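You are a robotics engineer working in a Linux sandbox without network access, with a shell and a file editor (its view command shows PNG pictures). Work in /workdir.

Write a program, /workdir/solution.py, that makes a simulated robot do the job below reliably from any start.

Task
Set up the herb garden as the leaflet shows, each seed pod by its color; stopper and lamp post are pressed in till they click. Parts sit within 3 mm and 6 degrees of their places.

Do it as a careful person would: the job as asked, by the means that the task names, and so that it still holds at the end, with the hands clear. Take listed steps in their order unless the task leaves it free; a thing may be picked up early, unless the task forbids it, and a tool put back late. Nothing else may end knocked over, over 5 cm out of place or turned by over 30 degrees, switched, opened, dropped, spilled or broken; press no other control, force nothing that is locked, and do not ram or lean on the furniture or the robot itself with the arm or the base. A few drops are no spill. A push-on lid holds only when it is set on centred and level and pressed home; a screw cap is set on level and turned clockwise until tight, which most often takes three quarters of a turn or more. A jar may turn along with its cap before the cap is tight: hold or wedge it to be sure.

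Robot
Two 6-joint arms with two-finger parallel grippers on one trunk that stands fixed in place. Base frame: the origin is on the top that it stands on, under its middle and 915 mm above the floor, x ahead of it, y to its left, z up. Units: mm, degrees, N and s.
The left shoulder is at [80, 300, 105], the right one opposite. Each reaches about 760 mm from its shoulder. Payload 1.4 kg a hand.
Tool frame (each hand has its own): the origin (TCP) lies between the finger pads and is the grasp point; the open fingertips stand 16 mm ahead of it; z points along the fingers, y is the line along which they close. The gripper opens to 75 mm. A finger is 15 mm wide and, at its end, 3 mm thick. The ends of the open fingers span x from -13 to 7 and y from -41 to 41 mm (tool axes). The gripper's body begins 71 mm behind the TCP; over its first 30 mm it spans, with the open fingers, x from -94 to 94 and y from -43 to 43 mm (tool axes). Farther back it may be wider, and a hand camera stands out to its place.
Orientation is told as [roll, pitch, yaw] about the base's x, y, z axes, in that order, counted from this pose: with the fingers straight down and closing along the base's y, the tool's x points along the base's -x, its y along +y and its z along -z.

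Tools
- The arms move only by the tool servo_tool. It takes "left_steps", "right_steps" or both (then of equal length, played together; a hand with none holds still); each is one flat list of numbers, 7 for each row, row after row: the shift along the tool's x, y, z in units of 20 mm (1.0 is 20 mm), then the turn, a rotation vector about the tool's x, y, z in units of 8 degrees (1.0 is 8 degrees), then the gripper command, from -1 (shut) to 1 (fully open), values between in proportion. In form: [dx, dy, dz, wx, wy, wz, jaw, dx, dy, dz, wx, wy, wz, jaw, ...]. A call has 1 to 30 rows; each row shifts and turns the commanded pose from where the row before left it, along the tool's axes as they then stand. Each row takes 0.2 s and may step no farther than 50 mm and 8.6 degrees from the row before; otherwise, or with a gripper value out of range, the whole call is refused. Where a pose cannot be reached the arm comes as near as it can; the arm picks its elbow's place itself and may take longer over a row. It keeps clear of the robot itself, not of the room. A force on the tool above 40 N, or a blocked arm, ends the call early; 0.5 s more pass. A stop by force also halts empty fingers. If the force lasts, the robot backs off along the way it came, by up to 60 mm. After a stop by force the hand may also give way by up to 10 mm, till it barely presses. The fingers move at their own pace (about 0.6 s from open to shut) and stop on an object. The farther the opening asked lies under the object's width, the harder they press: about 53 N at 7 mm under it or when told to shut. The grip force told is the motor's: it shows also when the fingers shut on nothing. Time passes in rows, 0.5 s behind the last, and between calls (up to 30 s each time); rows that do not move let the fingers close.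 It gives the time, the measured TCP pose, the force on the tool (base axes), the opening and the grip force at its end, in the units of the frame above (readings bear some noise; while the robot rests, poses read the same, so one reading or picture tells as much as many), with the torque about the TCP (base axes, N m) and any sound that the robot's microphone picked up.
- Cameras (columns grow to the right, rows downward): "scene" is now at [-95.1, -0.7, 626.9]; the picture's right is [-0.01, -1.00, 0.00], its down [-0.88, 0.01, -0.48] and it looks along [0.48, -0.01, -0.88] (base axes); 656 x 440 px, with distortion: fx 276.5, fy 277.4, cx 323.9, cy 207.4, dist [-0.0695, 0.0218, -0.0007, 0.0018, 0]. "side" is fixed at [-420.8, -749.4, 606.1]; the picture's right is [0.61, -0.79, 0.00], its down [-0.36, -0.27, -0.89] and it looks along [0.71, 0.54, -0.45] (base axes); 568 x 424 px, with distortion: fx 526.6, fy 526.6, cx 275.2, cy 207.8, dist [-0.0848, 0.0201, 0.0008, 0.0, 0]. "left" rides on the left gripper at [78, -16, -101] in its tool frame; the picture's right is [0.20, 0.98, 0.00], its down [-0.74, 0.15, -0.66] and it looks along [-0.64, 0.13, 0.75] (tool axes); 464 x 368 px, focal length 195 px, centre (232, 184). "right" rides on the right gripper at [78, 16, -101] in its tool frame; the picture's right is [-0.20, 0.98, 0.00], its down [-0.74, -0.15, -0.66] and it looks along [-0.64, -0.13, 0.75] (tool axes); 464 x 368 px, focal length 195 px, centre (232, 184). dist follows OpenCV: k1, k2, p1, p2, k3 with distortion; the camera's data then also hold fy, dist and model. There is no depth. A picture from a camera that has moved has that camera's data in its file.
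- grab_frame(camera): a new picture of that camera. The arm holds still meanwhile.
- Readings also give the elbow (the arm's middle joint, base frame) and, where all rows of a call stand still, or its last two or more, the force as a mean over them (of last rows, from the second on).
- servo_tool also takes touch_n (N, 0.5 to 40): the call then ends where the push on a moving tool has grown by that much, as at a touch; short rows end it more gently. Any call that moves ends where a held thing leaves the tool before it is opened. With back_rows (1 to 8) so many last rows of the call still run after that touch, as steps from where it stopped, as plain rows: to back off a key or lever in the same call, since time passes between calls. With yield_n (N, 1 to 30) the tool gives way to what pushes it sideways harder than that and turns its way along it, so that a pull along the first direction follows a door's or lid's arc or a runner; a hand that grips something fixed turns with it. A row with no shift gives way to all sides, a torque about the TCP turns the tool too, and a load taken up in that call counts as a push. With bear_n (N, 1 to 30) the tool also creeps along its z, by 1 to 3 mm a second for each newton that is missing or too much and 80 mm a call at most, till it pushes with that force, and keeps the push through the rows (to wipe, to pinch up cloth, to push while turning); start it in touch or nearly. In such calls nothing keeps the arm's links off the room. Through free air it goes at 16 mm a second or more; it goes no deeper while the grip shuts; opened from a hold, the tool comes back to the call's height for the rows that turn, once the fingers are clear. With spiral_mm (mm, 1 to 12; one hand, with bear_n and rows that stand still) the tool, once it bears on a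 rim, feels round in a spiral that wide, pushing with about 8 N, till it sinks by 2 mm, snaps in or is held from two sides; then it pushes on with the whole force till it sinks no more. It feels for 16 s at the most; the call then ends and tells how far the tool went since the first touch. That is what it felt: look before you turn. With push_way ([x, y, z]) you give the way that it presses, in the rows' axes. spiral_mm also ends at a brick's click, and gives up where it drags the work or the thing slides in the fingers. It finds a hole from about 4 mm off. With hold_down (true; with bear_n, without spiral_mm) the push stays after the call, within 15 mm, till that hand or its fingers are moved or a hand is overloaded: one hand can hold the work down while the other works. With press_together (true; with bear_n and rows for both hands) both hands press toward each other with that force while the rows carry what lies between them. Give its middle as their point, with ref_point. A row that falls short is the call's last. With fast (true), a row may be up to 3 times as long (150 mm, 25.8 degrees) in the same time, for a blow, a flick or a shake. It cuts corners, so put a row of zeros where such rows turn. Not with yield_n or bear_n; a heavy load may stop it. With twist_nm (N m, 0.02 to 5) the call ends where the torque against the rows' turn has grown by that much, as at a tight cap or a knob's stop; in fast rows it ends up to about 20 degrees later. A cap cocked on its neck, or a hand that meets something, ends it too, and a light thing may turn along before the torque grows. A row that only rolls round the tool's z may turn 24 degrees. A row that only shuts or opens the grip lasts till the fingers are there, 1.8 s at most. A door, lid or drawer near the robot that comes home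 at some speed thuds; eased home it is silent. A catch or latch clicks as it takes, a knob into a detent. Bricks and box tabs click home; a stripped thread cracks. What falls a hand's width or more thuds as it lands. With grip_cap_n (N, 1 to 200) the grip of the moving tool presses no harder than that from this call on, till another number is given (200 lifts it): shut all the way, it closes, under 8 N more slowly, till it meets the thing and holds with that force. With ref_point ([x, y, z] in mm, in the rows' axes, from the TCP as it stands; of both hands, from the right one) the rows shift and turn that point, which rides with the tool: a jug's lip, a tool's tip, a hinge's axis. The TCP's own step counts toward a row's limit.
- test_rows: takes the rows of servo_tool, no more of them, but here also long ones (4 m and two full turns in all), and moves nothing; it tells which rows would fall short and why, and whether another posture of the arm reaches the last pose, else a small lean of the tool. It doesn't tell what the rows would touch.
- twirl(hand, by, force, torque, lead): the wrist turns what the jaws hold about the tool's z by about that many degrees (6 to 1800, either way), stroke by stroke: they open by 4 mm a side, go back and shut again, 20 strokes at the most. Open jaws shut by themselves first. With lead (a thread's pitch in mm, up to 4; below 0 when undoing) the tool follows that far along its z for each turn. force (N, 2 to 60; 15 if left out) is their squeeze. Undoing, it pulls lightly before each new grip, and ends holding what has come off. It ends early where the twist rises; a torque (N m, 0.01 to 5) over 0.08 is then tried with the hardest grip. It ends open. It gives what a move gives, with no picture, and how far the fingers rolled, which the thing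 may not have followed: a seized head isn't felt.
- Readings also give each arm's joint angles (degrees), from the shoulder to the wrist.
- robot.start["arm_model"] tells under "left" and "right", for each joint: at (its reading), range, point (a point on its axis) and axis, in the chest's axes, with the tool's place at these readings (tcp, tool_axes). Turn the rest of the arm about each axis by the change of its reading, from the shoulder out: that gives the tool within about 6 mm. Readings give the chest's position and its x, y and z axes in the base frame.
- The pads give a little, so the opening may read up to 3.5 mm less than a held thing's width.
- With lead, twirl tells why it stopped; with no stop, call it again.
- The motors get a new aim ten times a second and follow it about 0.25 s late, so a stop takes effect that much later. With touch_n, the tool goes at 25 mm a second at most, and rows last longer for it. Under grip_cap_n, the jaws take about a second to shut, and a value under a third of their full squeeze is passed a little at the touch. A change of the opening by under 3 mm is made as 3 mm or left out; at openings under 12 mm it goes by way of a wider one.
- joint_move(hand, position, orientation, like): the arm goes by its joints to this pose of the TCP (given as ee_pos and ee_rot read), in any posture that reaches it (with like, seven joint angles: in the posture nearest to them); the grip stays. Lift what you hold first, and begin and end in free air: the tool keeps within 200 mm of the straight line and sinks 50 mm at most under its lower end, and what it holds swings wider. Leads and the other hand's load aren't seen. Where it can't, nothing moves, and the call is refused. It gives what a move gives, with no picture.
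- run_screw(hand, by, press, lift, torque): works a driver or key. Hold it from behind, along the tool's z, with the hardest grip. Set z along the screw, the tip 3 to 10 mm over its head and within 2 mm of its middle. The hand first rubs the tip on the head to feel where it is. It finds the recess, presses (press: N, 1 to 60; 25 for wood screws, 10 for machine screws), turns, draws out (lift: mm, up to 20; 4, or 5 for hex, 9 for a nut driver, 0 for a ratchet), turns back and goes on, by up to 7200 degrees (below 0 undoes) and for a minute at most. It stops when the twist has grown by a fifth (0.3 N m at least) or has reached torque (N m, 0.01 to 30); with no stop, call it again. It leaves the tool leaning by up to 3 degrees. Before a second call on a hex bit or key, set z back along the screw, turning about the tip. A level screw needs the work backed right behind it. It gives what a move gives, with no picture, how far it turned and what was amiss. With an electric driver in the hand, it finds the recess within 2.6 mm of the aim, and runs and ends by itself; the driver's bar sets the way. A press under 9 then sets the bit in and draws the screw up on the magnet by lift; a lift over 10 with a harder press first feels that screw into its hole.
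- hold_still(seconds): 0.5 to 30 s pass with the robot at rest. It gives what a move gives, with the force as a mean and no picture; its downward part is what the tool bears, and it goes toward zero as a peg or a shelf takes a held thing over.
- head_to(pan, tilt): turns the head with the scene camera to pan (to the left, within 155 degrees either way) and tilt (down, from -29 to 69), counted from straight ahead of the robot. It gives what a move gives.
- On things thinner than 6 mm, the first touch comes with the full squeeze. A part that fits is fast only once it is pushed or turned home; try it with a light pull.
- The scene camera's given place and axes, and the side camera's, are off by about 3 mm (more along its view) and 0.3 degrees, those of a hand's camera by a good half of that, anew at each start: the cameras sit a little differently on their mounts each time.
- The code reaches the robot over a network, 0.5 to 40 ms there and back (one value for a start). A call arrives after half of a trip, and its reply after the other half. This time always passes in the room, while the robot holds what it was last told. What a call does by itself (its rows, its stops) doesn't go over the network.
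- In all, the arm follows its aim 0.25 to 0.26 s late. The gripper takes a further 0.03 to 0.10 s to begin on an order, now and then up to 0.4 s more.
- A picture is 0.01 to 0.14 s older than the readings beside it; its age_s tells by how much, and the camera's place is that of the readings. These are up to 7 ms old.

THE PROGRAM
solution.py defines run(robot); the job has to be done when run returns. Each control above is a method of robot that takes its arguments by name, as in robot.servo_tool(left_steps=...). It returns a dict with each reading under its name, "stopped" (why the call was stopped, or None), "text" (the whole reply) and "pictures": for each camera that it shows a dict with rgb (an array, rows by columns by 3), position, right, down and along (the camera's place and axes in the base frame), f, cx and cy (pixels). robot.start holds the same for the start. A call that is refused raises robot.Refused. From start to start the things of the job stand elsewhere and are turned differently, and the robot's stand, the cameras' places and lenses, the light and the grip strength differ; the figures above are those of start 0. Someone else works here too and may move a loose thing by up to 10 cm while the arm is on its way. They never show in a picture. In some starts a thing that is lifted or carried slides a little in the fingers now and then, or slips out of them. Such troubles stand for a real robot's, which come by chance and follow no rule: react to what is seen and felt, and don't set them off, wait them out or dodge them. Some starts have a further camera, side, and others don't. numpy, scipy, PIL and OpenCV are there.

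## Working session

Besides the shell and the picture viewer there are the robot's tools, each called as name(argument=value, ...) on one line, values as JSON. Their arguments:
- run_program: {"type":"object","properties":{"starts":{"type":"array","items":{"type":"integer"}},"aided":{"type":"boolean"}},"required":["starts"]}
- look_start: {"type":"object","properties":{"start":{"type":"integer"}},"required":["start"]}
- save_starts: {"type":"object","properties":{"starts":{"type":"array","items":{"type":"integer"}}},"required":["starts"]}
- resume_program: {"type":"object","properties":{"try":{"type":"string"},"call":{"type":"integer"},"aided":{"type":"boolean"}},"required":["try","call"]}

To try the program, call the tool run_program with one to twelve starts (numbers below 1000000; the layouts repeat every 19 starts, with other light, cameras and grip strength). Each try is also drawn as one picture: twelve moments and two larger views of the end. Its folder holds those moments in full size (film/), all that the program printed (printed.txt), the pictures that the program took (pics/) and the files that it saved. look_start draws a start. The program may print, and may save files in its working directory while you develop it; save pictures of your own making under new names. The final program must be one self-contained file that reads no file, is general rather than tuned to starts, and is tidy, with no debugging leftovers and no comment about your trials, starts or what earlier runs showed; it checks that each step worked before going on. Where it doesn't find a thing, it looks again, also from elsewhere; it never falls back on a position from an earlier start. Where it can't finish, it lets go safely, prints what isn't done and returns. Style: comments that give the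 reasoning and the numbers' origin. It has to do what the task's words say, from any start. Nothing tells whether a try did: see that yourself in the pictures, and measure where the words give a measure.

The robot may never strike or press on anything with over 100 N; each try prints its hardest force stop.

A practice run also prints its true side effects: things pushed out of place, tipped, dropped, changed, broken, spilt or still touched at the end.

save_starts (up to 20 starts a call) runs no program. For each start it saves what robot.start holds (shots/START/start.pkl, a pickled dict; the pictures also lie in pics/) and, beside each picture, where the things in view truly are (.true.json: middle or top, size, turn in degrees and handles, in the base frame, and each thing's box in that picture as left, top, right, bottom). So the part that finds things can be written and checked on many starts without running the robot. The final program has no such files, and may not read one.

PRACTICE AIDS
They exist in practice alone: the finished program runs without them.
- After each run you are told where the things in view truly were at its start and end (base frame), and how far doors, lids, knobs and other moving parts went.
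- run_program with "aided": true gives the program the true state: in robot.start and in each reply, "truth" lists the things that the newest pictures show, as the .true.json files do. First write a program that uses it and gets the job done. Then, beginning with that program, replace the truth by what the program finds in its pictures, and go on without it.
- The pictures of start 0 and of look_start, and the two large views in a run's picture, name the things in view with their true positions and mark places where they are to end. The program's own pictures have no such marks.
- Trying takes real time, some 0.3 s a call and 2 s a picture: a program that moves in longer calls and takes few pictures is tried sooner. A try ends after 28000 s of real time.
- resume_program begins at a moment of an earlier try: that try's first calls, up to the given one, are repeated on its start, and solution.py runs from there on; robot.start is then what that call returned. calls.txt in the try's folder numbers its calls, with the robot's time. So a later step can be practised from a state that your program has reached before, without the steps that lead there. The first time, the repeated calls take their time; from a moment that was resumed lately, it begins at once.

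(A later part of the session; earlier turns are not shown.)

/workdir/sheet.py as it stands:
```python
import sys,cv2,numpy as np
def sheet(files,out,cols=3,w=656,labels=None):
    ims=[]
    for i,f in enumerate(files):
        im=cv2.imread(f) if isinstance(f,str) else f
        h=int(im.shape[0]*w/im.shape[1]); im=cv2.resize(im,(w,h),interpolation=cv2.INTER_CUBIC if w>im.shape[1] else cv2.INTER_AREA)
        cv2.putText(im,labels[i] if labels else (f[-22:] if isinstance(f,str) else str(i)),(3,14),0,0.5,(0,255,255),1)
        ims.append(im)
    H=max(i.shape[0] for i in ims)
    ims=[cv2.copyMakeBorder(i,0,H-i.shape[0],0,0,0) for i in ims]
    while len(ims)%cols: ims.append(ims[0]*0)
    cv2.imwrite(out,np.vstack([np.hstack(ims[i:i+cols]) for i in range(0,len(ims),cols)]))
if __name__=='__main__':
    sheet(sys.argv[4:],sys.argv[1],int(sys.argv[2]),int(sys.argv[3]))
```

View /workdir/v/a.png

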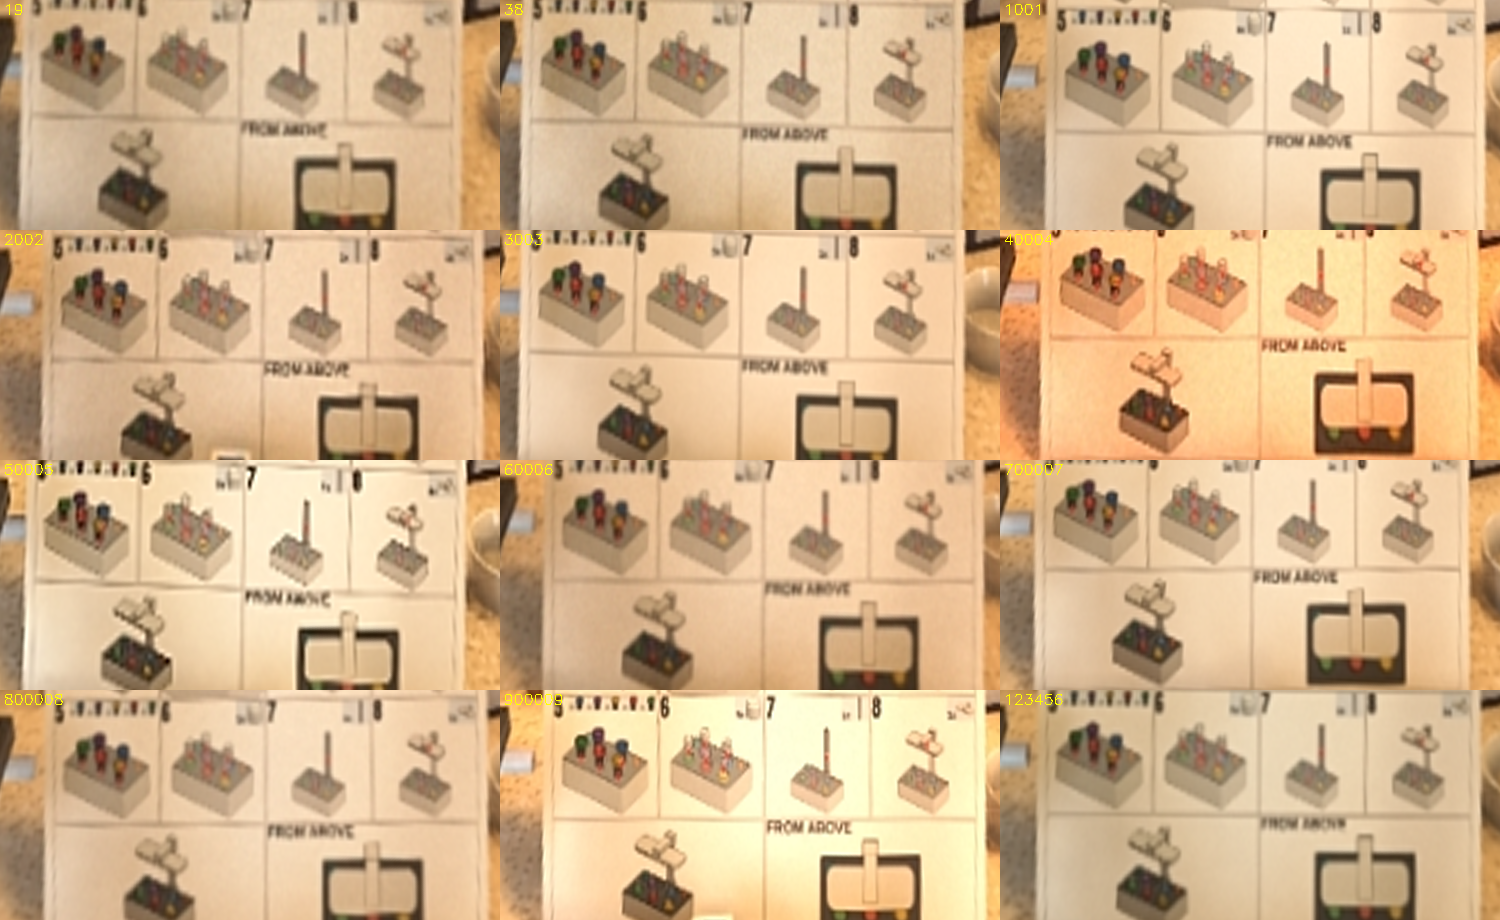

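```bash
cd /workdir; ls; ls dev; wc -l dev/*.py
```

```text
dev
pics
runs
sheet.py
shots
solution.py
start0
v
c1.py
c2.py
c3.py
c4.py
calib.py
err0.pkl
ex1.py
ex2.py
ex3.py
fit_board.pkl
fit_mat.pkl
fit_tank.pkl
geo.py
gv.py
kin.py
lib0.py
vis0.py
   11 dev/c1.py
    9 dev/c2.py
   10 dev/c3.py
   16 dev/c4.py
   74 dev/calib.py
   35 dev/ex1.py
   23 dev/ex2.py
   33 dev/ex3.py
   22 dev/geo.py
   24 dev/gv.py
   24 dev/kin.py
   41 dev/lib0.py
  141 dev/vis0.py
  463 total
```

```bash
cd /workdir; cat dev/kin.py dev/lib0.py dev/vis0.py dev/gv.py dev/geo.py
```

```text
import numpy as np,pickle
from scipy.spatial.transform import Rotation as Rot
R0=np.diag([-1.,1,-1])
def rpy(r,p,y): return Rot.from_euler('xyz',[r,p,y],degrees=True).as_matrix()@R0
def torpy(R): return Rot.from_matrix(R@R0).as_euler('xyz',degrees=True)
J=[0,1,3,4,5,6]
def fk(m,q,chest=np.array([0,0.1,104.9]),jac=False):
    R=np.eye(3);t=np.zeros(3);A=[];P=[]
    for j,qi in zip(J,q):
        a=np.array(m['axis'][j]);p=np.array(m['point'][j]);a=a/np.linalg.norm(a)
        A.append(R@a);P.append(R@p+t+chest)
        M=Rot.from_rotvec(a*np.radians(qi-m['at'][j])).as_matrix()
        t=t+R@(p-M@p);R=R@M
    U,_,V=np.linalg.svd(R@np.array(m['tool_axes']).T)
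    p=R@np.array(m['tcp'])+t+chest
    if jac: return p,U@V,np.vstack([np.cross(A,p-np.array(P)).T*np.pi/180,np.array(A).T])
    return p,U@V
def ik(m,p,R,q0=None):
    q=np.array([0,15,80,70,90,0.] if q0 is None else q0,float)
    for i in range(60):
        a,B,Jm=fk(m,q,jac=True); e=np.r_[p-a,np.degrees(Rot.from_matrix(R@B.T).as_rotvec())]
        d=np.linalg.solve(Jm.T@Jm+1e-3*np.eye(6),Jm.T@e); q+=d*min(1,15/max(1e-9,abs(d).max()))
        if abs(d).max()<1e-4: break
    return q
import numpy as np, cv2, pickle, os, time
from scipy.spatial.transform import Rotation as Rot
np.set_printoptions(precision=1, suppress=True, linewidth=160)
R0=np.diag([-1.,1,-1])
def rpy(r,p,y): return Rot.from_euler('xyz',[r,p,y],degrees=True).as_matrix()@R0
def torpy(R): return Rot.from_matrix(R@R0).as_euler('xyz',degrees=True)
class Bot:
    def __init__(s,robot):
        s.r=robot; s.last=robot.start; s.jaw={'left':1.,'right':1.}; s.log=[]; s.f=open('out.txt','w',buffering=1)
        s.cmd={h:s.pose(h) for h in s.jaw}
    def pose(s,h): return np.array(s.last[h+'_ee_pos'],float), rpy(*s.last[h+'_ee_rot'])
    def rows(s,h,p0,Ra,p1,Rb,step=30,rstep=7):
        rv=Rot.from_matrix(Ra.T@Rb).as_rotvec()
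        n=int(max(1,np.ceil(np.linalg.norm(p1-p0)/step),np.ceil(np.degrees(np.linalg.norm(rv))/rstep)))
        out=[];R=Ra
        for i in range(n):
            out+=list(R.T@(p1-p0)/n/20)+list(np.degrees(rv)/n/8)+[s.jaw[h]]
            R=R@Rot.from_rotvec(rv/n).as_matrix()
        return [float(v) for v in out]
    def note(s,h,kind):
        p,R=s.cmd[h]
        print(h[0],kind,p,torpy(R),'err',s.pose(h)[0]-p,np.array(s.last[h+'_ee_rot'])-torpy(R),'F',s.last[h+'_contact_force'],s.last['stopped'] or '','REACH' if 'out of reach' in s.last['text'] else '',file=s.f)
        if 'out of reach' in s.last['text'] or s.last['stopped']: s.cmd[h]=s.pose(h); print('RESET',p,s.last['stopped'])
        s.log.append({**s.last,'cmd':dict(s.cmd),'kind':kind,'hand':h})
    def go(s,h,p,e,step=30,**k):
        p=np.array(p,float);R=rpy(*e)
        m=s.r.start['arm_model'][h];q=ik(m,p,R,np.array(s.last[h+'_joint angles'])[J]);rg=np.array(m['range'])[J]
        if (q<rg[:,0]+1.5).any() or (q>rg[:,1]-1.5).any() or np.linalg.norm(fk(m,q)[0]-p)>1: print('SKIP',h,p,e,q); return None
        rows=s.rows(h,*s.cmd[h],p,R,step)
        for i in range(0,len(rows),210):
            s.last=s.r.servo_tool(**{h+'_steps':rows[i:i+210]},**k)
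        s.cmd[h]=(p,R); s.note(h,'go')
        return s.last
    def jm(s,h,p,e):
        s.last=s.r.joint_move(hand=h,position=list(p),orientation=list(e))
        s.cmd[h]=(np.array(p,float),rpy(*e)); s.note(h,'jm')
    def grip(s,h,v,**k):
        s.jaw[h]=v; s.last=s.r.servo_tool(**{h+'_steps':[0]*6+[v]},**k); print('width',s.last[h+'_width'],s.last[h+'_grasp_force'])
    def pic(s,c):
        r=s.r.grab_frame(camera=c); s.log.append({**s.last,**r,'cmd':dict(s.cmd),'kind':'pic','hand':c}); return r['pictures'][c]
    def save(s): pickle.dump(s.log,open('log.pkl','wb'))
import numpy as np, cv2
from scipy.spatial.transform import Rotation as Rot
UP=np.array([0,0,1.])
def unit(v): return v/np.maximum(np.linalg.norm(v,axis=-1,keepdims=True),1e-9)
def frame(p=(0,0,0),turn=(0,0,0)):
    T=np.eye(4);T[:3,:3]=Rot.from_rotvec(turn,degrees=True).as_matrix();T[:3,3]=p;return T
def flat(x,y,z=0,yaw=0): return frame((x,y,z),(0,0,yaw))
def inv(T):
    I=np.eye(4);I[:3,:3]=T[:3,:3].T;I[:3,3]=-T[:3,:3].T@T[:3,3];return I
def at(T,P): return np.asarray(P,float)@T[:3,:3].T+T[:3,3]
def six(T): return np.r_[T[:3,3],Rot.from_matrix(T[:3,:3]).as_rotvec(degrees=True)]
class Block:
    def __init__(s,x,y,a,b,z0,z1,r=0,bevel=0,taper=0,hole=False,use='tbs',solid=True,step=3,shade=0,n=None):
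        s.x,s.y,s.a,s.b,s.z0,s.z1,s.r,s.bevel,s.taper,s.use,s.shade=x,y,a,b,z0,z1,r,bevel,taper,use,shade
        s.sign=-1 if hole else 1; s.solid=solid and not hole
        s.n=n or [int(max(0,round(v/step))) for v in (2*(b-r),2*(a-r),np.pi/2*r,z1-z0)]
        P,N=[],[]
        for k,(cx,cy) in enumerate([(1,1),(-1,1),(-1,-1),(1,-1)]):
            c=np.array([cx*(a-r),cy*(b-r)]);ang=k*np.pi/2;nn=np.array([np.cos(ang),np.sin(ang)]);t=np.array([-nn[1],nn[0]])
            L=2*((b,a)[k%2]-r);m=s.n[k%2]
            for i in range(m): P.append(c+r*nn-t*L*(i+.5)/m);N.append(nn)
            for i in range(s.n[2]):
                u=ang+np.pi/2*(i+.5)/s.n[2];nn=np.array([np.cos(u),np.sin(u)]);P.append(c+r*nn);N.append(nn)
        s.P=np.c_[np.array(P)+(x,y),np.zeros(len(P))];s.N=np.c_[N,np.zeros(len(P))]
        u=np.arange(16)*np.pi/8;n=np.c_[np.cos(u),np.sin(u),0*u]
        d=n[:,0]*x+n[:,1]*y+abs(n[:,0])*(a-r)+abs(n[:,1])*(b-r)+r;k=taper/(z1-z0)
        s.planes=np.vstack([np.c_[n[:,:2],-k+0*u,d-k*z1],[0,0,1,z1],[0,0,-1,-z0]])
    def outline(s,eye):
        out=[];k=s.taper/(s.z1-s.z0);side=unit(s.N-k*UP)*s.sign;T=np.cross(UP,s.N)
        for key,z,cap,inset in (('t',s.z1,UP,0),('b',s.z0,-UP,s.taper)):
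            if key not in s.use.lower(): continue
            P=s.P-inset*s.N+z*UP;V=unit(eye-P);f1,f2=V@cap>0,(V*side).sum(1)>0
            M=unit(np.cross(T,V));M*=np.sign((M*(cap+side)).sum(1))[:,None]
            ok=f1!=f2
            if key.upper() in s.use: ok=f1|f2 
            if key=='b' and s.sign>0: ok=f2
            B=np.where((f1&f2)[:,None],unit(cap+side),M)
            out.append((P+s.bevel*(B-cap-side),T,M,ok,np.where(f1&f2,0,s.shade)))
        if 's' in s.use:
            for sg in (1,-1):
                e=eye-np.array([s.x,s.y,s.z1]);n=unit(np.cross(UP,e))*sg
                for _ in range(3):
                    c=np.sign(n)*[s.a-s.r,s.b-s.r,0];v=e-c;h=np.hypot(v[0],v[1]);co=np.clip((s.r+k*v[2])/max(h,1e-6),-1,1)
                    d=unit(v*[1,1,0]);n=co*d+sg*np.sqrt(1-co*co)*np.cross(UP,d)
                m=max(1,s.n[3]);t=(np.arange(m)+.5)/m;L=UP*(s.z0-s.z1)-s.taper*n
                P=np.array([s.x,s.y,s.z1])+c+s.r*n+t[:,None]*L
                out.append((P,np.tile(unit(L),(m,1)),np.tile(n,(m,1)),np.full(m,abs(co)<1),np.full(m,s.shade)))
        return [np.concatenate(v) for v in zip(*out)] if out else [np.zeros((0,3))]*3+[np.zeros(0,bool),np.zeros(0)]
def hidden(planes,eye,P,gap=1.):
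    D=P-eye;L=np.linalg.norm(D,axis=1);den=D@planes[:,:3].T;num=planes[:,3]-planes[:,:3]@eye
    t=num/np.where(abs(den)<1e-9,1e-9,den)
    t0=np.where(den<0,t,0).max(1);t1=np.where(den>=0,t,1).min(1)
    return (np.minimum(t1,1)-t0)*L>gap
class View:
    def __init__(s,pic):
        s.pic=pic;s.rgb=pic['rgb'];s.f=np.array([pic['f'],pic.get('fy',pic['f'])]);s.c=np.array([pic['cx'],pic['cy']])-.5
        s.dist=pic.get('dist');s.T=np.eye(4);s.T[:3,3]=pic['position']
        U,_,V=np.linalg.svd(np.array([pic['right'],pic['down'],pic['along']]).T);s.T[:3,:3]=U@V;s.told=s.T.copy()
        lg=np.log(cv2.GaussianBlur(s.rgb.astype(np.float32),(0,0),.6)+25)
        s.img=np.ascontiguousarray(lg@np.array([[.3,.5,.2],[1,-1,0],[.4,.4,-.8]],np.float32).T);s.mask=None
    def px(s,P,T=None):
        q=at(inv(s.T if T is None else T),P);n=q[...,:2]/np.maximum(q[...,2:],1)
        if s.dist is not None:
            k1,k2,p1,p2,_=s.dist;x,y=n[...,0],n[...,1];r=np.minimum(x*x+y*y,4);g=1+k1*r+k2*r*r
            n=np.stack([x*g+2*p1*x*y+p2*(r+2*x*x),y*g+p1*(r+2*y*y)+2*p2*x*y],-1)
        return n*s.f+s.c
    def ray(s,uv):
        K=np.array([[s.f[0],0,s.c[0]],[0,s.f[1],s.c[1]],[0,0,1]])
        n=cv2.undistortPoints(np.array(uv,float).reshape(-1,1,2),K,None if s.dist is None else np.array(s.dist,float)).reshape(-1,2)
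        return unit(np.c_[n,np.ones(len(n))]@s.T[:3,:3].T)
    def onz(s,uv,z):
        d=s.ray(uv);return s.T[:3,3]+d*((z-s.T[2,3])/d[:,2])[:,None]
    def peaks(s,uv,n,reach,shade):
        o=np.arange(-reach-1,reach+1.01,.5);t=n[:,::-1]*[1,-1]
        pr=0
        for k in (-1.2,0,1.2):
            g=(uv[:,None]+o[None,:,None]*n[:,None]+k*t[:,None]).astype(np.float32)
            pr=pr+cv2.remap(s.img,g[...,0],g[...,1],cv2.INTER_CUBIC,borderMode=cv2.BORDER_REPLICATE)/3
        d=pr[:,2:]-pr[:,:-2];m=np.linalg.norm(d,axis=2)*(d[...,0]*shade[:,None]<=0)
        a,b,c=m[:,:-2],m[:,1:-1],m[:,2:]
        pk=(b>a)&(b>=c);off=o[2:-2]+.25*(a-c)/np.where(pk,a-2*b+c,-1)
        return off,np.where(pk,b,0)
def samples(view,bodies,check=True):
    """bodies: list of (T,blocks)"""
    out=[]
    for i,(T,bl) in enumerate(bodies):
        eye=at(inv(T),view.T[:3,3])
        for j,b in enumerate(bl):
            P,Tn,M,ok,sh=b.outline(eye)
            out.append((at(T,P),Tn@T[:3,:3].T,M@T[:3,:3].T,ok,sh,np.full(len(P),i),np.full(len(P),j)))
    P,Tn,M,ok,sh,I,Jb=[np.concatenate(v) for v in zip(*out)]
    uv=view.px(P);t=unit(view.px(P+.2*Tn)-uv);n=t[:,::-1]*[1,-1];n*=np.sign(((view.px(P+.2*M)-uv)*n).sum(1))[:,None]
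    if check:
        h,w=view.rgb.shape[:2];ok&=(uv[:,0]>3)&(uv[:,0]<w-4)&(uv[:,1]>3)&(uv[:,1]<h-4)&(at(inv(view.T),P)[:,2]>20)
        if view.mask is not None:
            k=np.flatnonzero(ok);ok[k]=~view.mask[uv[k,1].round().astype(int),uv[k,0].round().astype(int)]
        for i,(T,bl) in enumerate(bodies):
            Ti=inv(T);eye=at(Ti,view.T[:3,3]);Q=at(Ti,P)
            for j,b in enumerate(bl):
                if b.solid:
                    k=np.flatnonzero(ok&~((I==i)&((Jb==j)|np.isin(Jb,[q for q,x in enumerate(bl) if x.sign<0 and x.z0>=b.z0-.1 and x.z1<=b.z1+.1]))))
                    ok[k]=~hidden(b.planes,eye,Q[k],1.5+2*b.bevel)
    return dict(P=P,uv=uv,n=n,ok=ok,sh=sh,I=I,J=Jb)
def match(view,S,reach,sig):
    k=np.flatnonzero(S['ok']);off,st=view.peaks(S['uv'][k],S['n'][k],reach,S['sh'][k])
    w=st/(st+.05)*(st>.015)*np.exp(-off**2/2/sig**2);j=w.argmax(1);r=np.arange(len(k))
    return k,off[r,j],st[r,j]*(w[r,j]>0)
def fitcam(view,bodies,sched=((8,5),(5,3),(3,1.5),(2,1),(2,.8))):
    for reach,sig in sched:
        S=samples(view,bodies);k,off,st=match(view,S,reach,sig)
        q=at(inv(view.T),S['P'][k]);n=S['n'][k]*view.f
        g=np.c_[n,-(n*q[:,:2]).sum(1)/q[:,2]]/q[:,2:];Jm=-np.c_[g,np.cross(q,g)*np.pi/180];x=np.zeros(6)
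        for _ in range(5):
            w=st/(st+.05)/(1+((off-Jm@x)/(sig/2))**2)**2
            x=np.linalg.solve(Jm.T@(w[:,None]*Jm)+np.diag([.01]*3+[.05]*3),Jm.T@(w*off))
        view.T=view.T@frame(x[:3],x[3:])
    return (abs(off-Jm@x)<1)[st>0].sum()/len(k)
def coarse(view,bodies,span=30,rolls=(-4,-2,0,2,4)):
    gx,gy=cv2.Sobel(view.img,-1,1,0)/8,cv2.Sobel(view.img,-1,0,1)/8;maps=[]
    for a in np.arange(8)*np.pi/8:
        m=np.linalg.norm(gx*np.cos(a)+gy*np.sin(a),axis=2);e=np.linalg.norm(-gx*np.sin(a)+gy*np.cos(a),axis=2);m=np.maximum(m-e,0)
        maps.append(cv2.GaussianBlur(cv2.dilate(m/(m+.04),np.ones((3,3))),(0,0),1))
    maps=np.array(maps);S=samples(view,bodies);k=S['ok'];P=S['P'][k];b=np.round(np.arctan2(S['n'][k,1],S['n'][k,0])/(np.pi/8)).astype(int)%8
    best=(-1,None);h,w=view.rgb.shape[:2]
    for rx in np.arange(-7,7.1,.7):
        for ry in np.arange(-7,7.1,.7):
            for rz in rolls:
                T=view.T@frame(turn=(rx,ry,rz));uv=view.px(P,T).round().astype(int)
                sc=maps[b,uv[:,1].clip(0,h-1),uv[:,0].clip(0,w-1)].mean()
                if sc>best[0]: best=(sc,T)
    view.T=best[1]
def overlay(view,bodies,z=3,box=None,flip=True):
    im=cv2.resize(view.rgb[:,:,::-1],None,fx=z,fy=z,interpolation=cv2.INTER_CUBIC);S=samples(view,bodies)
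    for u in S['uv'][S['ok']]: cv2.circle(im,tuple(np.round(((u+.5)*z-.5)*16).astype(int)),16,(255,0,255),-1,cv2.LINE_AA,4)
    if box=='auto':
        u=S['uv'][S['ok']];box=(*np.maximum(u.min(0)-8,0).astype(int),*(u.max(0)+8).astype(int))
    if box: im=im[box[1]*z:box[3]*z,box[0]*z:box[2]*z]
    return im[::-1,::-1].copy() if flip else im
def load(path):
    import json
    p=json.load(open(path+'.json'));p['rgb']=cv2.imread(path+'.png')[:,:,::-1].copy();return p
import sys; sys.path[:0]=['/workdir','/workdir/dev']
import pickle,cv2,numpy as np
from vis0 import *
from kin import rpy,torpy
from sheet import sheet
np.set_printoptions(precision=1,suppress=True,linewidth=170)
def logs(run): return [l for l in pickle.load(open('/workdir/runs/%s/log.pkl'%run,'rb')) if l['kind']=='pic']
def pic(l): return list(l['pictures'].values())[0]
def tool(l,h):
    T=np.eye(4);T[:3,:3]=rpy(*l[h+'_ee_rot']);T[:3,3]=l[h+'_ee_pos'];return T
def ortho(v,T,xr,yr,z=4,grid=10,gain=1):
    """picture resampled on the plane z=0 of frame T; x right, y up"""
    xs=np.arange(xr[0],xr[1],1/z);ys=np.arange(yr[1],yr[0],-1/z)
    P=np.stack(np.broadcast_arrays(xs[None],ys[:,None],0.),-1);uv=v.px(at(T,P)).astype(np.float32)
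    im=cv2.remap(v.rgb[:,:,::-1],uv[...,0],uv[...,1],cv2.INTER_CUBIC)
    im=np.clip(255*(im/255.)**(1/gain),0,255).astype(np.uint8)
    for x in range(int(np.ceil(xr[0]/grid))*grid,xr[1],grid):
        for y in range(int(np.ceil(yr[0]/grid))*grid,yr[1],grid):
            cv2.circle(im,(int((x-xr[0])*z),int((yr[1]-y)*z)),1,(255,255,0),-1)
            if x%(2*grid)==0: cv2.putText(im,str(x),(int((x-xr[0])*z)-8,im.shape[0]-3),0,.4,(0,255,255))
            if y%(2*grid)==0: cv2.putText(im,str(y),(1,int((yr[1]-y)*z)+4),0,.4,(0,255,255))
    return im
def axes(o,x,y):
    T=np.eye(4);T[:3,0]=x;T[:3,1]=y;T[:3,2]=np.cross(x,y);T[:3,3]=o;return T
import numpy as np,cv2,pickle
def camR(p): return np.array([p['right'],p['down'],p['along']],float)
def proj(p,X):
    X=np.asarray(X,float); q=(X-np.array(p['position']))@camR(p).T
    x,y=q[...,0]/q[...,2],q[...,1]/q[...,2]
    if 'dist' in p:
        k1,k2,p1,p2,k3=p['dist']; r=x*x+y*y; s=1+k1*r+k2*r*r+k3*r**3
        x,y=x*s+2*p1*x*y+p2*(r+2*x*x), y*s+p1*(r+2*y*y)+2*p2*x*y
    return np.stack([p['cx']+p['f']*x,p['cy']+p.get('fy',p['f'])*y],-1)
def ray(p,uv):
    uv=np.asarray(uv,float).reshape(-1,1,2)
    K=np.array([[p['f'],0,p['cx']],[0,p.get('fy',p['f']),p['cy']],[0,0,1]])
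    n=cv2.undistortPoints(uv,K,np.array(p.get('dist',[0]*5),float)).reshape(-1,2)
    d=np.c_[n,np.ones(len(n))]@camR(p); return d/np.linalg.norm(d,axis=1)[:,None]
def onz(p,uv,z):
    d=ray(p,uv); o=np.array(p['position']); return o+d*((z-o[2])/d[:,2])[:,None]
def tri(obs):
    A=np.zeros((3,3));b=np.zeros(3)
    for p,uv in obs:
        d=ray(p,uv)[0];M=np.eye(3)-np.outer(d,d);A+=M;b+=M@np.array(p['position'])
    return np.linalg.solve(A,b)
def start(i): return pickle.load(open('/workdir/shots/%d/start.pkl'%i,'rb'))
```

```bash
cd /workdir; cat dev/calib.py dev/ex3.py dev/c4.py; cat sheet.py; ls shots/0 shots/0/pics; ls runs runs/006_start0
```

```text
from gv import *
import json,glob,os
from scipy.spatial import ConvexHull
def grip_mask(v,h,w):
    s=1 if h=='left' else -1
    M=np.eye(4);M[:3,:3]=np.array([[.202*s,.979,0],[-.739,.153*s,-.656],[-.643,.133*s,.755]]).T;M[:3,3]=(78,-16*s,-101)
    m=np.zeros(v.rgb.shape[:2],np.uint8)
    F=np.array([(7,0,16),(-3,0,16),(-98,0,-50),(-98,0,-65),(7,0,-70),(7,3,16),(-3,3,16),(7,26,-62),(7,26,-72),(-98,26,-55)],float)+(0,w/2,0)
    B=np.array([(x,y,z) for x in (-98,7) for y in (-48,48) for z in (-55 if x<0 else -62,-140)],float)
    for P in (F,F*[1,-1,1],B): cv2.fillConvexPoly(m,cv2.convexHull(v.px(P,M).round().astype(np.int32)),1)
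    return cv2.dilate(m,np.ones((9,9)))>0
P0=dict(tx=307.5,ty=59.6,tyaw=2.,tA=70.,tB=115.,tR=4.,tW=3.,tbev=1.,cx=33.,ca=18.,cb=21.,cw=3.,cz=9.,fz=3.,sx=82.5,sa=12.5,sb=18.5,sz=76.,ha=7.5,hb=13.,
 dx=248.,dy=371.,dyaw=-6.,dA=65.,dB=110.,dT=3.,f1=-31.,f2=71.,b1=26.,b2=46.,hr=15.5,s1=44.,s2=90.,sr=11.,d1=44.,d2=-90.,dr=6.,fx=26.,fa=24.,fb=5.,fbev=1.5,
 mx=32.,my=0.,mA=110.,mB=143.,mR=12.,mZ=9.,px=115.,py=-99.,pa=17.,pb=20.,ph=35.,pbev=2.,nr=5.,nbev=1.5,nx=0.,
 kx=114.,ky=-24.,kr=13.5,kz0=8.,kz1=11.,kn=7.5,kp=10.,kH=24.,ix=114.,iy=41.,ir=8.5,iz=49.,irod=4.,ihr=9.,ihz=16.,
 ox=115.,oy=106.,oa=7.,ob=12.,oH=200.,obev=1.,oha=12.,ohb=17.,ohz=20.,
 bx=262.,by=-426.,byaw=3.,bmx=100.,bmy=0.,bA=135.,bB=152.,bR=15.,bZ=9.,gr=19.,gz=34.,gi=15.5,gf=41.,g0=11.,g1=15.,gH=47.,gbev=.3,gj=45.,pitch=60.,
 ex=63.,er=15.,eH=28.,ebev=5.,lx=111.5,ly=0.,la=38.,lb=100.,lR=15.,lz=10.,lbev=2.,ax0=30.,ab=12.,az=26.,abev=1.5,kka=10.5,kkb=15.5,kkz=34.,kkx=106.5)
class NS:
    def __init__(s,d): s.__dict__.update(d)
def world(d,N=None):
    p=NS(d);B=Block
    tank=[B(0,0,p.tA,p.tB,0,76,p.tR,p.tbev,use='ts',solid=False,step=8,n=[28,17,0,8]),B(0,0,p.tA-p.tW,p.tB-p.tW,3,76,0,p.tbev,hole=True,use='t',n=[28,17,0,8]),
      B(p.cx,0,p.ca+p.cw,p.cb+p.cw,p.fz,p.cz,use='tb',solid=False,shade=-1,n=[12,10,0,0]),B(p.cx,0,p.ca,p.cb,p.fz,p.cz,hole=True,use='tb',shade=0,n=[10,9,0,0]),
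      B(p.sx,0,p.sa,p.sb,0,p.sz,use='ts',solid=False,n=[10,7,0,8]),B(p.sx,0,p.ha,p.hb,20,p.sz,hole=True,use='T',shade=1,n=[9,5,0,0])]
    tank+=[B(s*68.5,0,1.5,115,0,76,use='',step=50) for s in (1,-1)]+[B(0,s*113.5,70,1.5,0,76,use='',step=50) for s in (1,-1)]
    D=flat(p.dx,p.dy,9,p.dyaw)
    hs=[(p.f1,p.f2,p.hr),(p.f1,0,p.hr),(p.f1,-p.f2,p.hr),(p.b1,p.b2,p.hr),(p.b1,-p.b2,p.hr),(p.s1,p.s2,p.sr),(p.d1,p.d2,p.dr)]
    deck=[B(0,0,p.dA,p.dB,0,p.dT,use='tb',n=[36,22,0,0])]+[B(x,y,r,r,0,p.dT,r,hole=True,use='tb',n=[0,0,7,0]) for x,y,r in hs]+[B(p.fx,0,p.fa,p.fb,p.dT,23,p.fbev,p.fbev,use='ts',n=[2,12,0,5])]
    mat=[B(p.mx,p.my,p.mA,p.mB,-9,p.mZ-9,p.mR,use='t',n=[30,24,3,0])]
    pump=[B(0,0,p.pa,p.pb,0,p.ph,p.pbev,p.pbev,n=[12,10,0,10],shade=-1),B(p.nx,0,p.nr,p.nr,p.ph,46,p.nr,p.nbev,n=[0,0,4,4])]
    stop=[B(0,0,p.kr,p.kr,p.kz0,p.kz1,p.kr,.3,use='tb',n=[0,0,8,0]),B(0,0,p.kn,p.kn,p.kz1,p.kH,p.kn,1,use='ts',n=[0,0,5,5]),B(0,0,p.kp,p.kp,0,p.kz0,p.kp,1,use='bs',n=[0,0,6,3])]
    dip=[B(0,0,p.ir,p.ir,p.iz,66,p.ir,1,n=[0,0,6,6]),B(0,0,p.irod,p.irod,0,p.iz,p.irod,use='s',n=[0,0,2,16]),B(0,0,p.ihr,p.ihr,0,p.ihz,p.ihr,n=[0,0,5,5])]
    post=[B(0,0,p.oa,p.ob,0,p.oH,p.obev,p.obev,use='ts',n=[8,5,0,40]),B(0,0,p.oha,p.ohb,0,p.ohz,n=[10,8,0,6])]
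    W=flat(p.bx,p.by,9,p.byaw)
    board=[B(p.bmx,p.bmy,p.bA,p.bB,-9,p.bZ-9,p.bR,use='t',n=[30,28,3,0])]
    pod=[B(0,0,p.gr,p.gr,p.gz,p.gH,p.gr,p.gbev,n=[0,0,10,4]),B(0,0,p.gi,p.gi,p.gf,p.gj,p.gi,hole=True,use='T',n=[0,0,8,0]),B(0,0,p.g1,p.g1,0,p.gz,p.g1,.5,p.g1-p.g0,use='bs',n=[0,0,6,10],shade=-1)]
    dome=[B(0,0,p.er,p.er,0,p.eH,p.er,p.ebev,use='t',n=[0,0,8,0]),B(0,0,p.er,p.er,0,p.eH-p.ebev,p.er,use='bs',n=[0,0,8,7])]
    x1=p.kkx-p.kka
    hood=[B(p.la,0,p.la,p.lb,0,p.lz,p.lR,p.lbev,use='tb',n=[30,8,5,0]),B((p.ax0+x1)/2,0,(x1-p.ax0)/2,p.ab,p.lz,p.az,p.abev,p.abev,use='ts',n=[6,18,0,4]),B(p.kkx,0,p.kka,p.kkb,0,p.kkz,n=[9,6,0,10])]
    return dict(tank=[(flat(p.tx,p.ty,0,p.tyaw),tank)],
      mat=[(D,deck),(D,mat),(D@flat(p.px,p.py),pump),(D@flat(p.kx,p.ky),stop),(D@flat(p.ix,p.iy),dip),(D@flat(p.ox,p.oy),post)],
      board=[(W,board),(W@flat(p.lx,p.ly),hood)]+[(W@flat(0,k*p.pitch),pod) for k in range(-2,3)]+[(W@flat(p.ex,k*p.pitch),dome) for k in range(-2,3)])
def getviews():
    V=[]
    L=logs('006_start0')
    for i,l in enumerate(L):
        h=l['hand']
        if h=='scene' or 54<i<59 or i>60: continue
        v=View(pic(l));v.mask=grip_mask(v,h,l[h+'_width']);v.h=h;v.name='6_%d'%i;v.l=l
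        v.grp=['mat'] if i<24 else ['board'] if 33<=i<=52 else ['tank'];V.append(v)
    for f in sorted(glob.glob('/workdir/runs/005_start0/pics/*left.png'))[1:-5]:
        v=View(load(f[:-4]));v.mask=grip_mask(v,'left',75);v.h='left';v.name='5_'+f[-12:-9];v.grp=['tank'];V.append(v)
    return V
def bod(W,v): return sum([W[g] for g in v.grp],[])
def bundle(V,P,names,sched,prior=2.):
    P=dict(P)
    for reach,sig in sched:
        W=world(P);Wd=[world({**P,n:P[n]+.05}) for n in names];m=len(names)
        H=np.eye(m)/prior**2;g=np.zeros(m);keep=[];rs=[]
        for v in V:
            b=bod(W,v);fitcam(v,b,[(reach,sig)]);S=samples(v,b);k,off,st=match(v,S,reach,sig)
            q=at(inv(v.T),S['P'][k]);n=S['n'][k]*v.f
            gg=np.c_[n,-(n*q[:,:2]).sum(1)/q[:,2]]/q[:,2:];Jc=-np.c_[gg,np.cross(q,gg)*np.pi/180]
            Jp=np.array([((samples(v,bod(w,v),False)['uv'][k]-S['uv'][k])*S['n'][k]).sum(1)/.05 for w in Wd]).T
            Jp[abs(Jp)>8]=0
            w=st/(st+.05)/(1+(off/(sig/1.5))**2)**2;rs.append(off[st>.05])
            A=np.linalg.inv(Jc.T@(w[:,None]*Jc)+np.eye(6)*.01);Bm=Jc.T@(w[:,None]*Jp)
            H+=Jp.T@(w[:,None]*Jp)-Bm.T@A@Bm;g+=Jp.T@(w*off)-Bm.T@A@(Jc.T@(w*off))
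        x=np.linalg.solve(H,g)
        for n,d in zip(names,x): P[n]+=1.3*d
        r=np.concatenate(rs);print('reach',reach,'mad %.3f'%np.median(abs(r)),'maxstep %.2f'%abs(x).max(),flush=True)
    print(' '.join('%s=%.2f'%(n,P[n]) for n in names))
    return P
def run(robot):
    b=Bot(robot)
    try: main(b)
    finally: b.save()
def main(b):
    def V(h,L):
        for p,e in L:
            if b.go(h,p,e): b.pic(h)
    V('left',[([330,300,150],[0,0,0]),([290,350,150],[0,0,0]),([250,370,150],[0,0,0]),([250,330,100],[0,0,-20]),([250,400,100],[0,0,25]),([260,370,70],[0,0,0]),
      ([310,340,75],[0,0,0]),([330,300,80],[0,-20,0]),([345,260,90],[0,0,0]),([375,290,90],[0,0,0]),([375,335,65],[0,0,0]),([340,335,70],[0,-30,0]),([370,300,85],[0,-45,0]),
      ([360,280,95],[0,-35,-40]),([350,270,110],[0,-30,35]),([300,340,100],[0,-20,45]),([320,390,100],[0,-20,20]),([320,400,100],[0,-40,20]),([310,430,130],[0,-30,0]),
      ([310,440,200],[0,-40,10]),([310,440,260],[0,-35,10]),([375,440,270],[0,-35,10]),([410,450,270],[0,-38,15]),([300,350,260],[0,-35,0]),
      ([300,150,200],[0,-20,0]),([300,60,150],[0,-5,0]),([330,60,110],[0,0,0]),([350,60,60],[0,0,0]),([350,60,110],[0,-5,0]),([390,60,100],[0,-5,0]),([415,60,105],[0,-20,0]),([400,100,110],[0,-20,-40]),([250,60,130],[0,-10,0])])
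    b.go('left',[280,150,200],[0,-20,0]); b.go('left',[280,120,200],[0,-30,0])
    b.go('right',[250,-560,150],[0,-10,0])
    V('right',[([290,-420,150],[0,0,0]),([330,-420,150],[0,0,0]),([370,-420,130],[0,0,0]),([330,-420,95],[0,0,0]),([300,-330,95],[0,0,0]),([300,-510,95],[0,0,0]),([270,-420,85],[0,0,0]),
      ([260,-420,90],[0,-35,0]),([230,-420,85],[0,-35,0]),([340,-420,90],[0,-30,0]),([360,-420,70],[0,0,0]),([410,-420,80],[0,-5,0]),([450,-420,80],[0,-10,0]),([480,-420,100],[0,-20,0]),([440,-420,85],[0,-30,0]),
      ([440,-400,90],[0,-25,-50]),([460,-400,80],[0,-25,-70]),([440,-420,90],[0,-25,50]),([330,-400,110],[0,-20,30]),([280,-250,170],[0,-15,30]),
      ([300,-40,150],[0,-5,0]),([330,0,110],[0,-5,0])][:20])
    b.go('right',[250,-120,200],[0,-45,80]);b.pic('right')
    b.go('right',[250,-80,230],[0,-50,80]);b.pic('right')
    b.grip('left',-1);b.pic('right')
    b.go('left',[280,120,220],[0,-30,-40]);b.pic('right')
    b.grip('left',1);b.pic('right')
    b.go('left',[280,120,200],[0,-20,60]);b.pic('right')
    b.go('left',[280,200,200],[0,-20,0]);b.go('left',[280,330,200],[0,-20,0])
    b.go('right',[280,-100,200],[0,-20,20])
    V('right',[([300,40,150],[0,-5,0]),([330,60,110],[0,0,0]),([330,100,110],[0,0,20]),([330,20,110],[0,0,-20]),([370,60,110],[0,-10,0]),([400,60,105],[0,-20,0])])
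    b.go('right',[400,0,200],[0,-40,0])
    for v in (1,0,-1):
        b.grip('right',v); b.pic('right')
    b.grip('right',1)
    b.pic('scene')
from calib import *
from kin import *
from geo import start
s0=start(0);out=[]
for v in getviews():
    P,Ts=pickle.load(open('fit_%s.pkl'%v.grp[0],'rb'));b=bod(world({**P0,**P}),v)
    if v.name in Ts: v.T=Ts[v.name]
    else: coarse(v,b);fitcam(v,b)
    s=1 if v.h=='left' else -1
    M=np.eye(4);M[:3,:3]=np.array([[.202*s,.979,0],[-.739,.153*s,-.656],[-.643,.133*s,.755]]).T;M[:3,3]=(78,-16*s,-101 if s>0 else -99.3)
    U,_,W=np.linalg.svd(M[:3,:3]);M[:3,:3]=U@W
    R,T=v.told@inv(M),v.T@inv(M);m=s0['arm_model'][v.h];q0=np.array(m['at'])[J];q0[0]=q0[5]=0
    qr=ik(m,R[:3,3],R[:3,:3],q0);qt=ik(m,T[:3,3],T[:3,:3],qr)
    out.append((v.name,v.h,qr,R,T))
    print('%-6s'%v.name,'dp',T[:3,3]-R[:3,3],'dr(tool)',six(inv(R)@T)[3:],'q',qr.round(),'dq',qt-qr)
pickle.dump(out,open('err0.pkl','wb'))
import sys,cv2,numpy as np
def sheet(files,out,cols=3,w=656,labels=None):
    ims=[]
    for i,f in enumerate(files):
        im=cv2.imread(f) if isinstance(f,str) else f
        h=int(im.shape[0]*w/im.shape[1]); im=cv2.resize(im,(w,h),interpolation=cv2.INTER_CUBIC if w>im.shape[1] else cv2.INTER_AREA)
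        cv2.putText(im,labels[i] if labels else (f[-22:] if isinstance(f,str) else str(i)),(3,14),0,0.5,(0,255,255),1)
        ims.append(im)
    H=max(i.shape[0] for i in ims)
    ims=[cv2.copyMakeBorder(i,0,H-i.shape[0],0,0,0) for i in ims]
    while len(ims)%cols: ims.append(ims[0]*0)
    cv2.imwrite(out,np.vstack([np.hstack(ims[i:i+cols]) for i in range(0,len(ims),cols)]))
if __name__=='__main__':
    sheet(sys.argv[4:],sys.argv[1],int(sys.argv[2]),int(sys.argv[3]))
shots/0:
pics
start.pkl

shots/0/pics:
000_left.json
000_left.png
000_left.true.json
000_right.json
000_right.png
000_right.true.json
000_scene.json
000_scene.png
000_scene.true.json
000_side.json
000_side.png
000_side.true.json
runs:
002_start1
003_start0
004_start0
005_start0
006_start0

runs/006_start0:
calls.txt
film
film.png
log.pkl
out.txt
pics
printed.txt
solution.py
```

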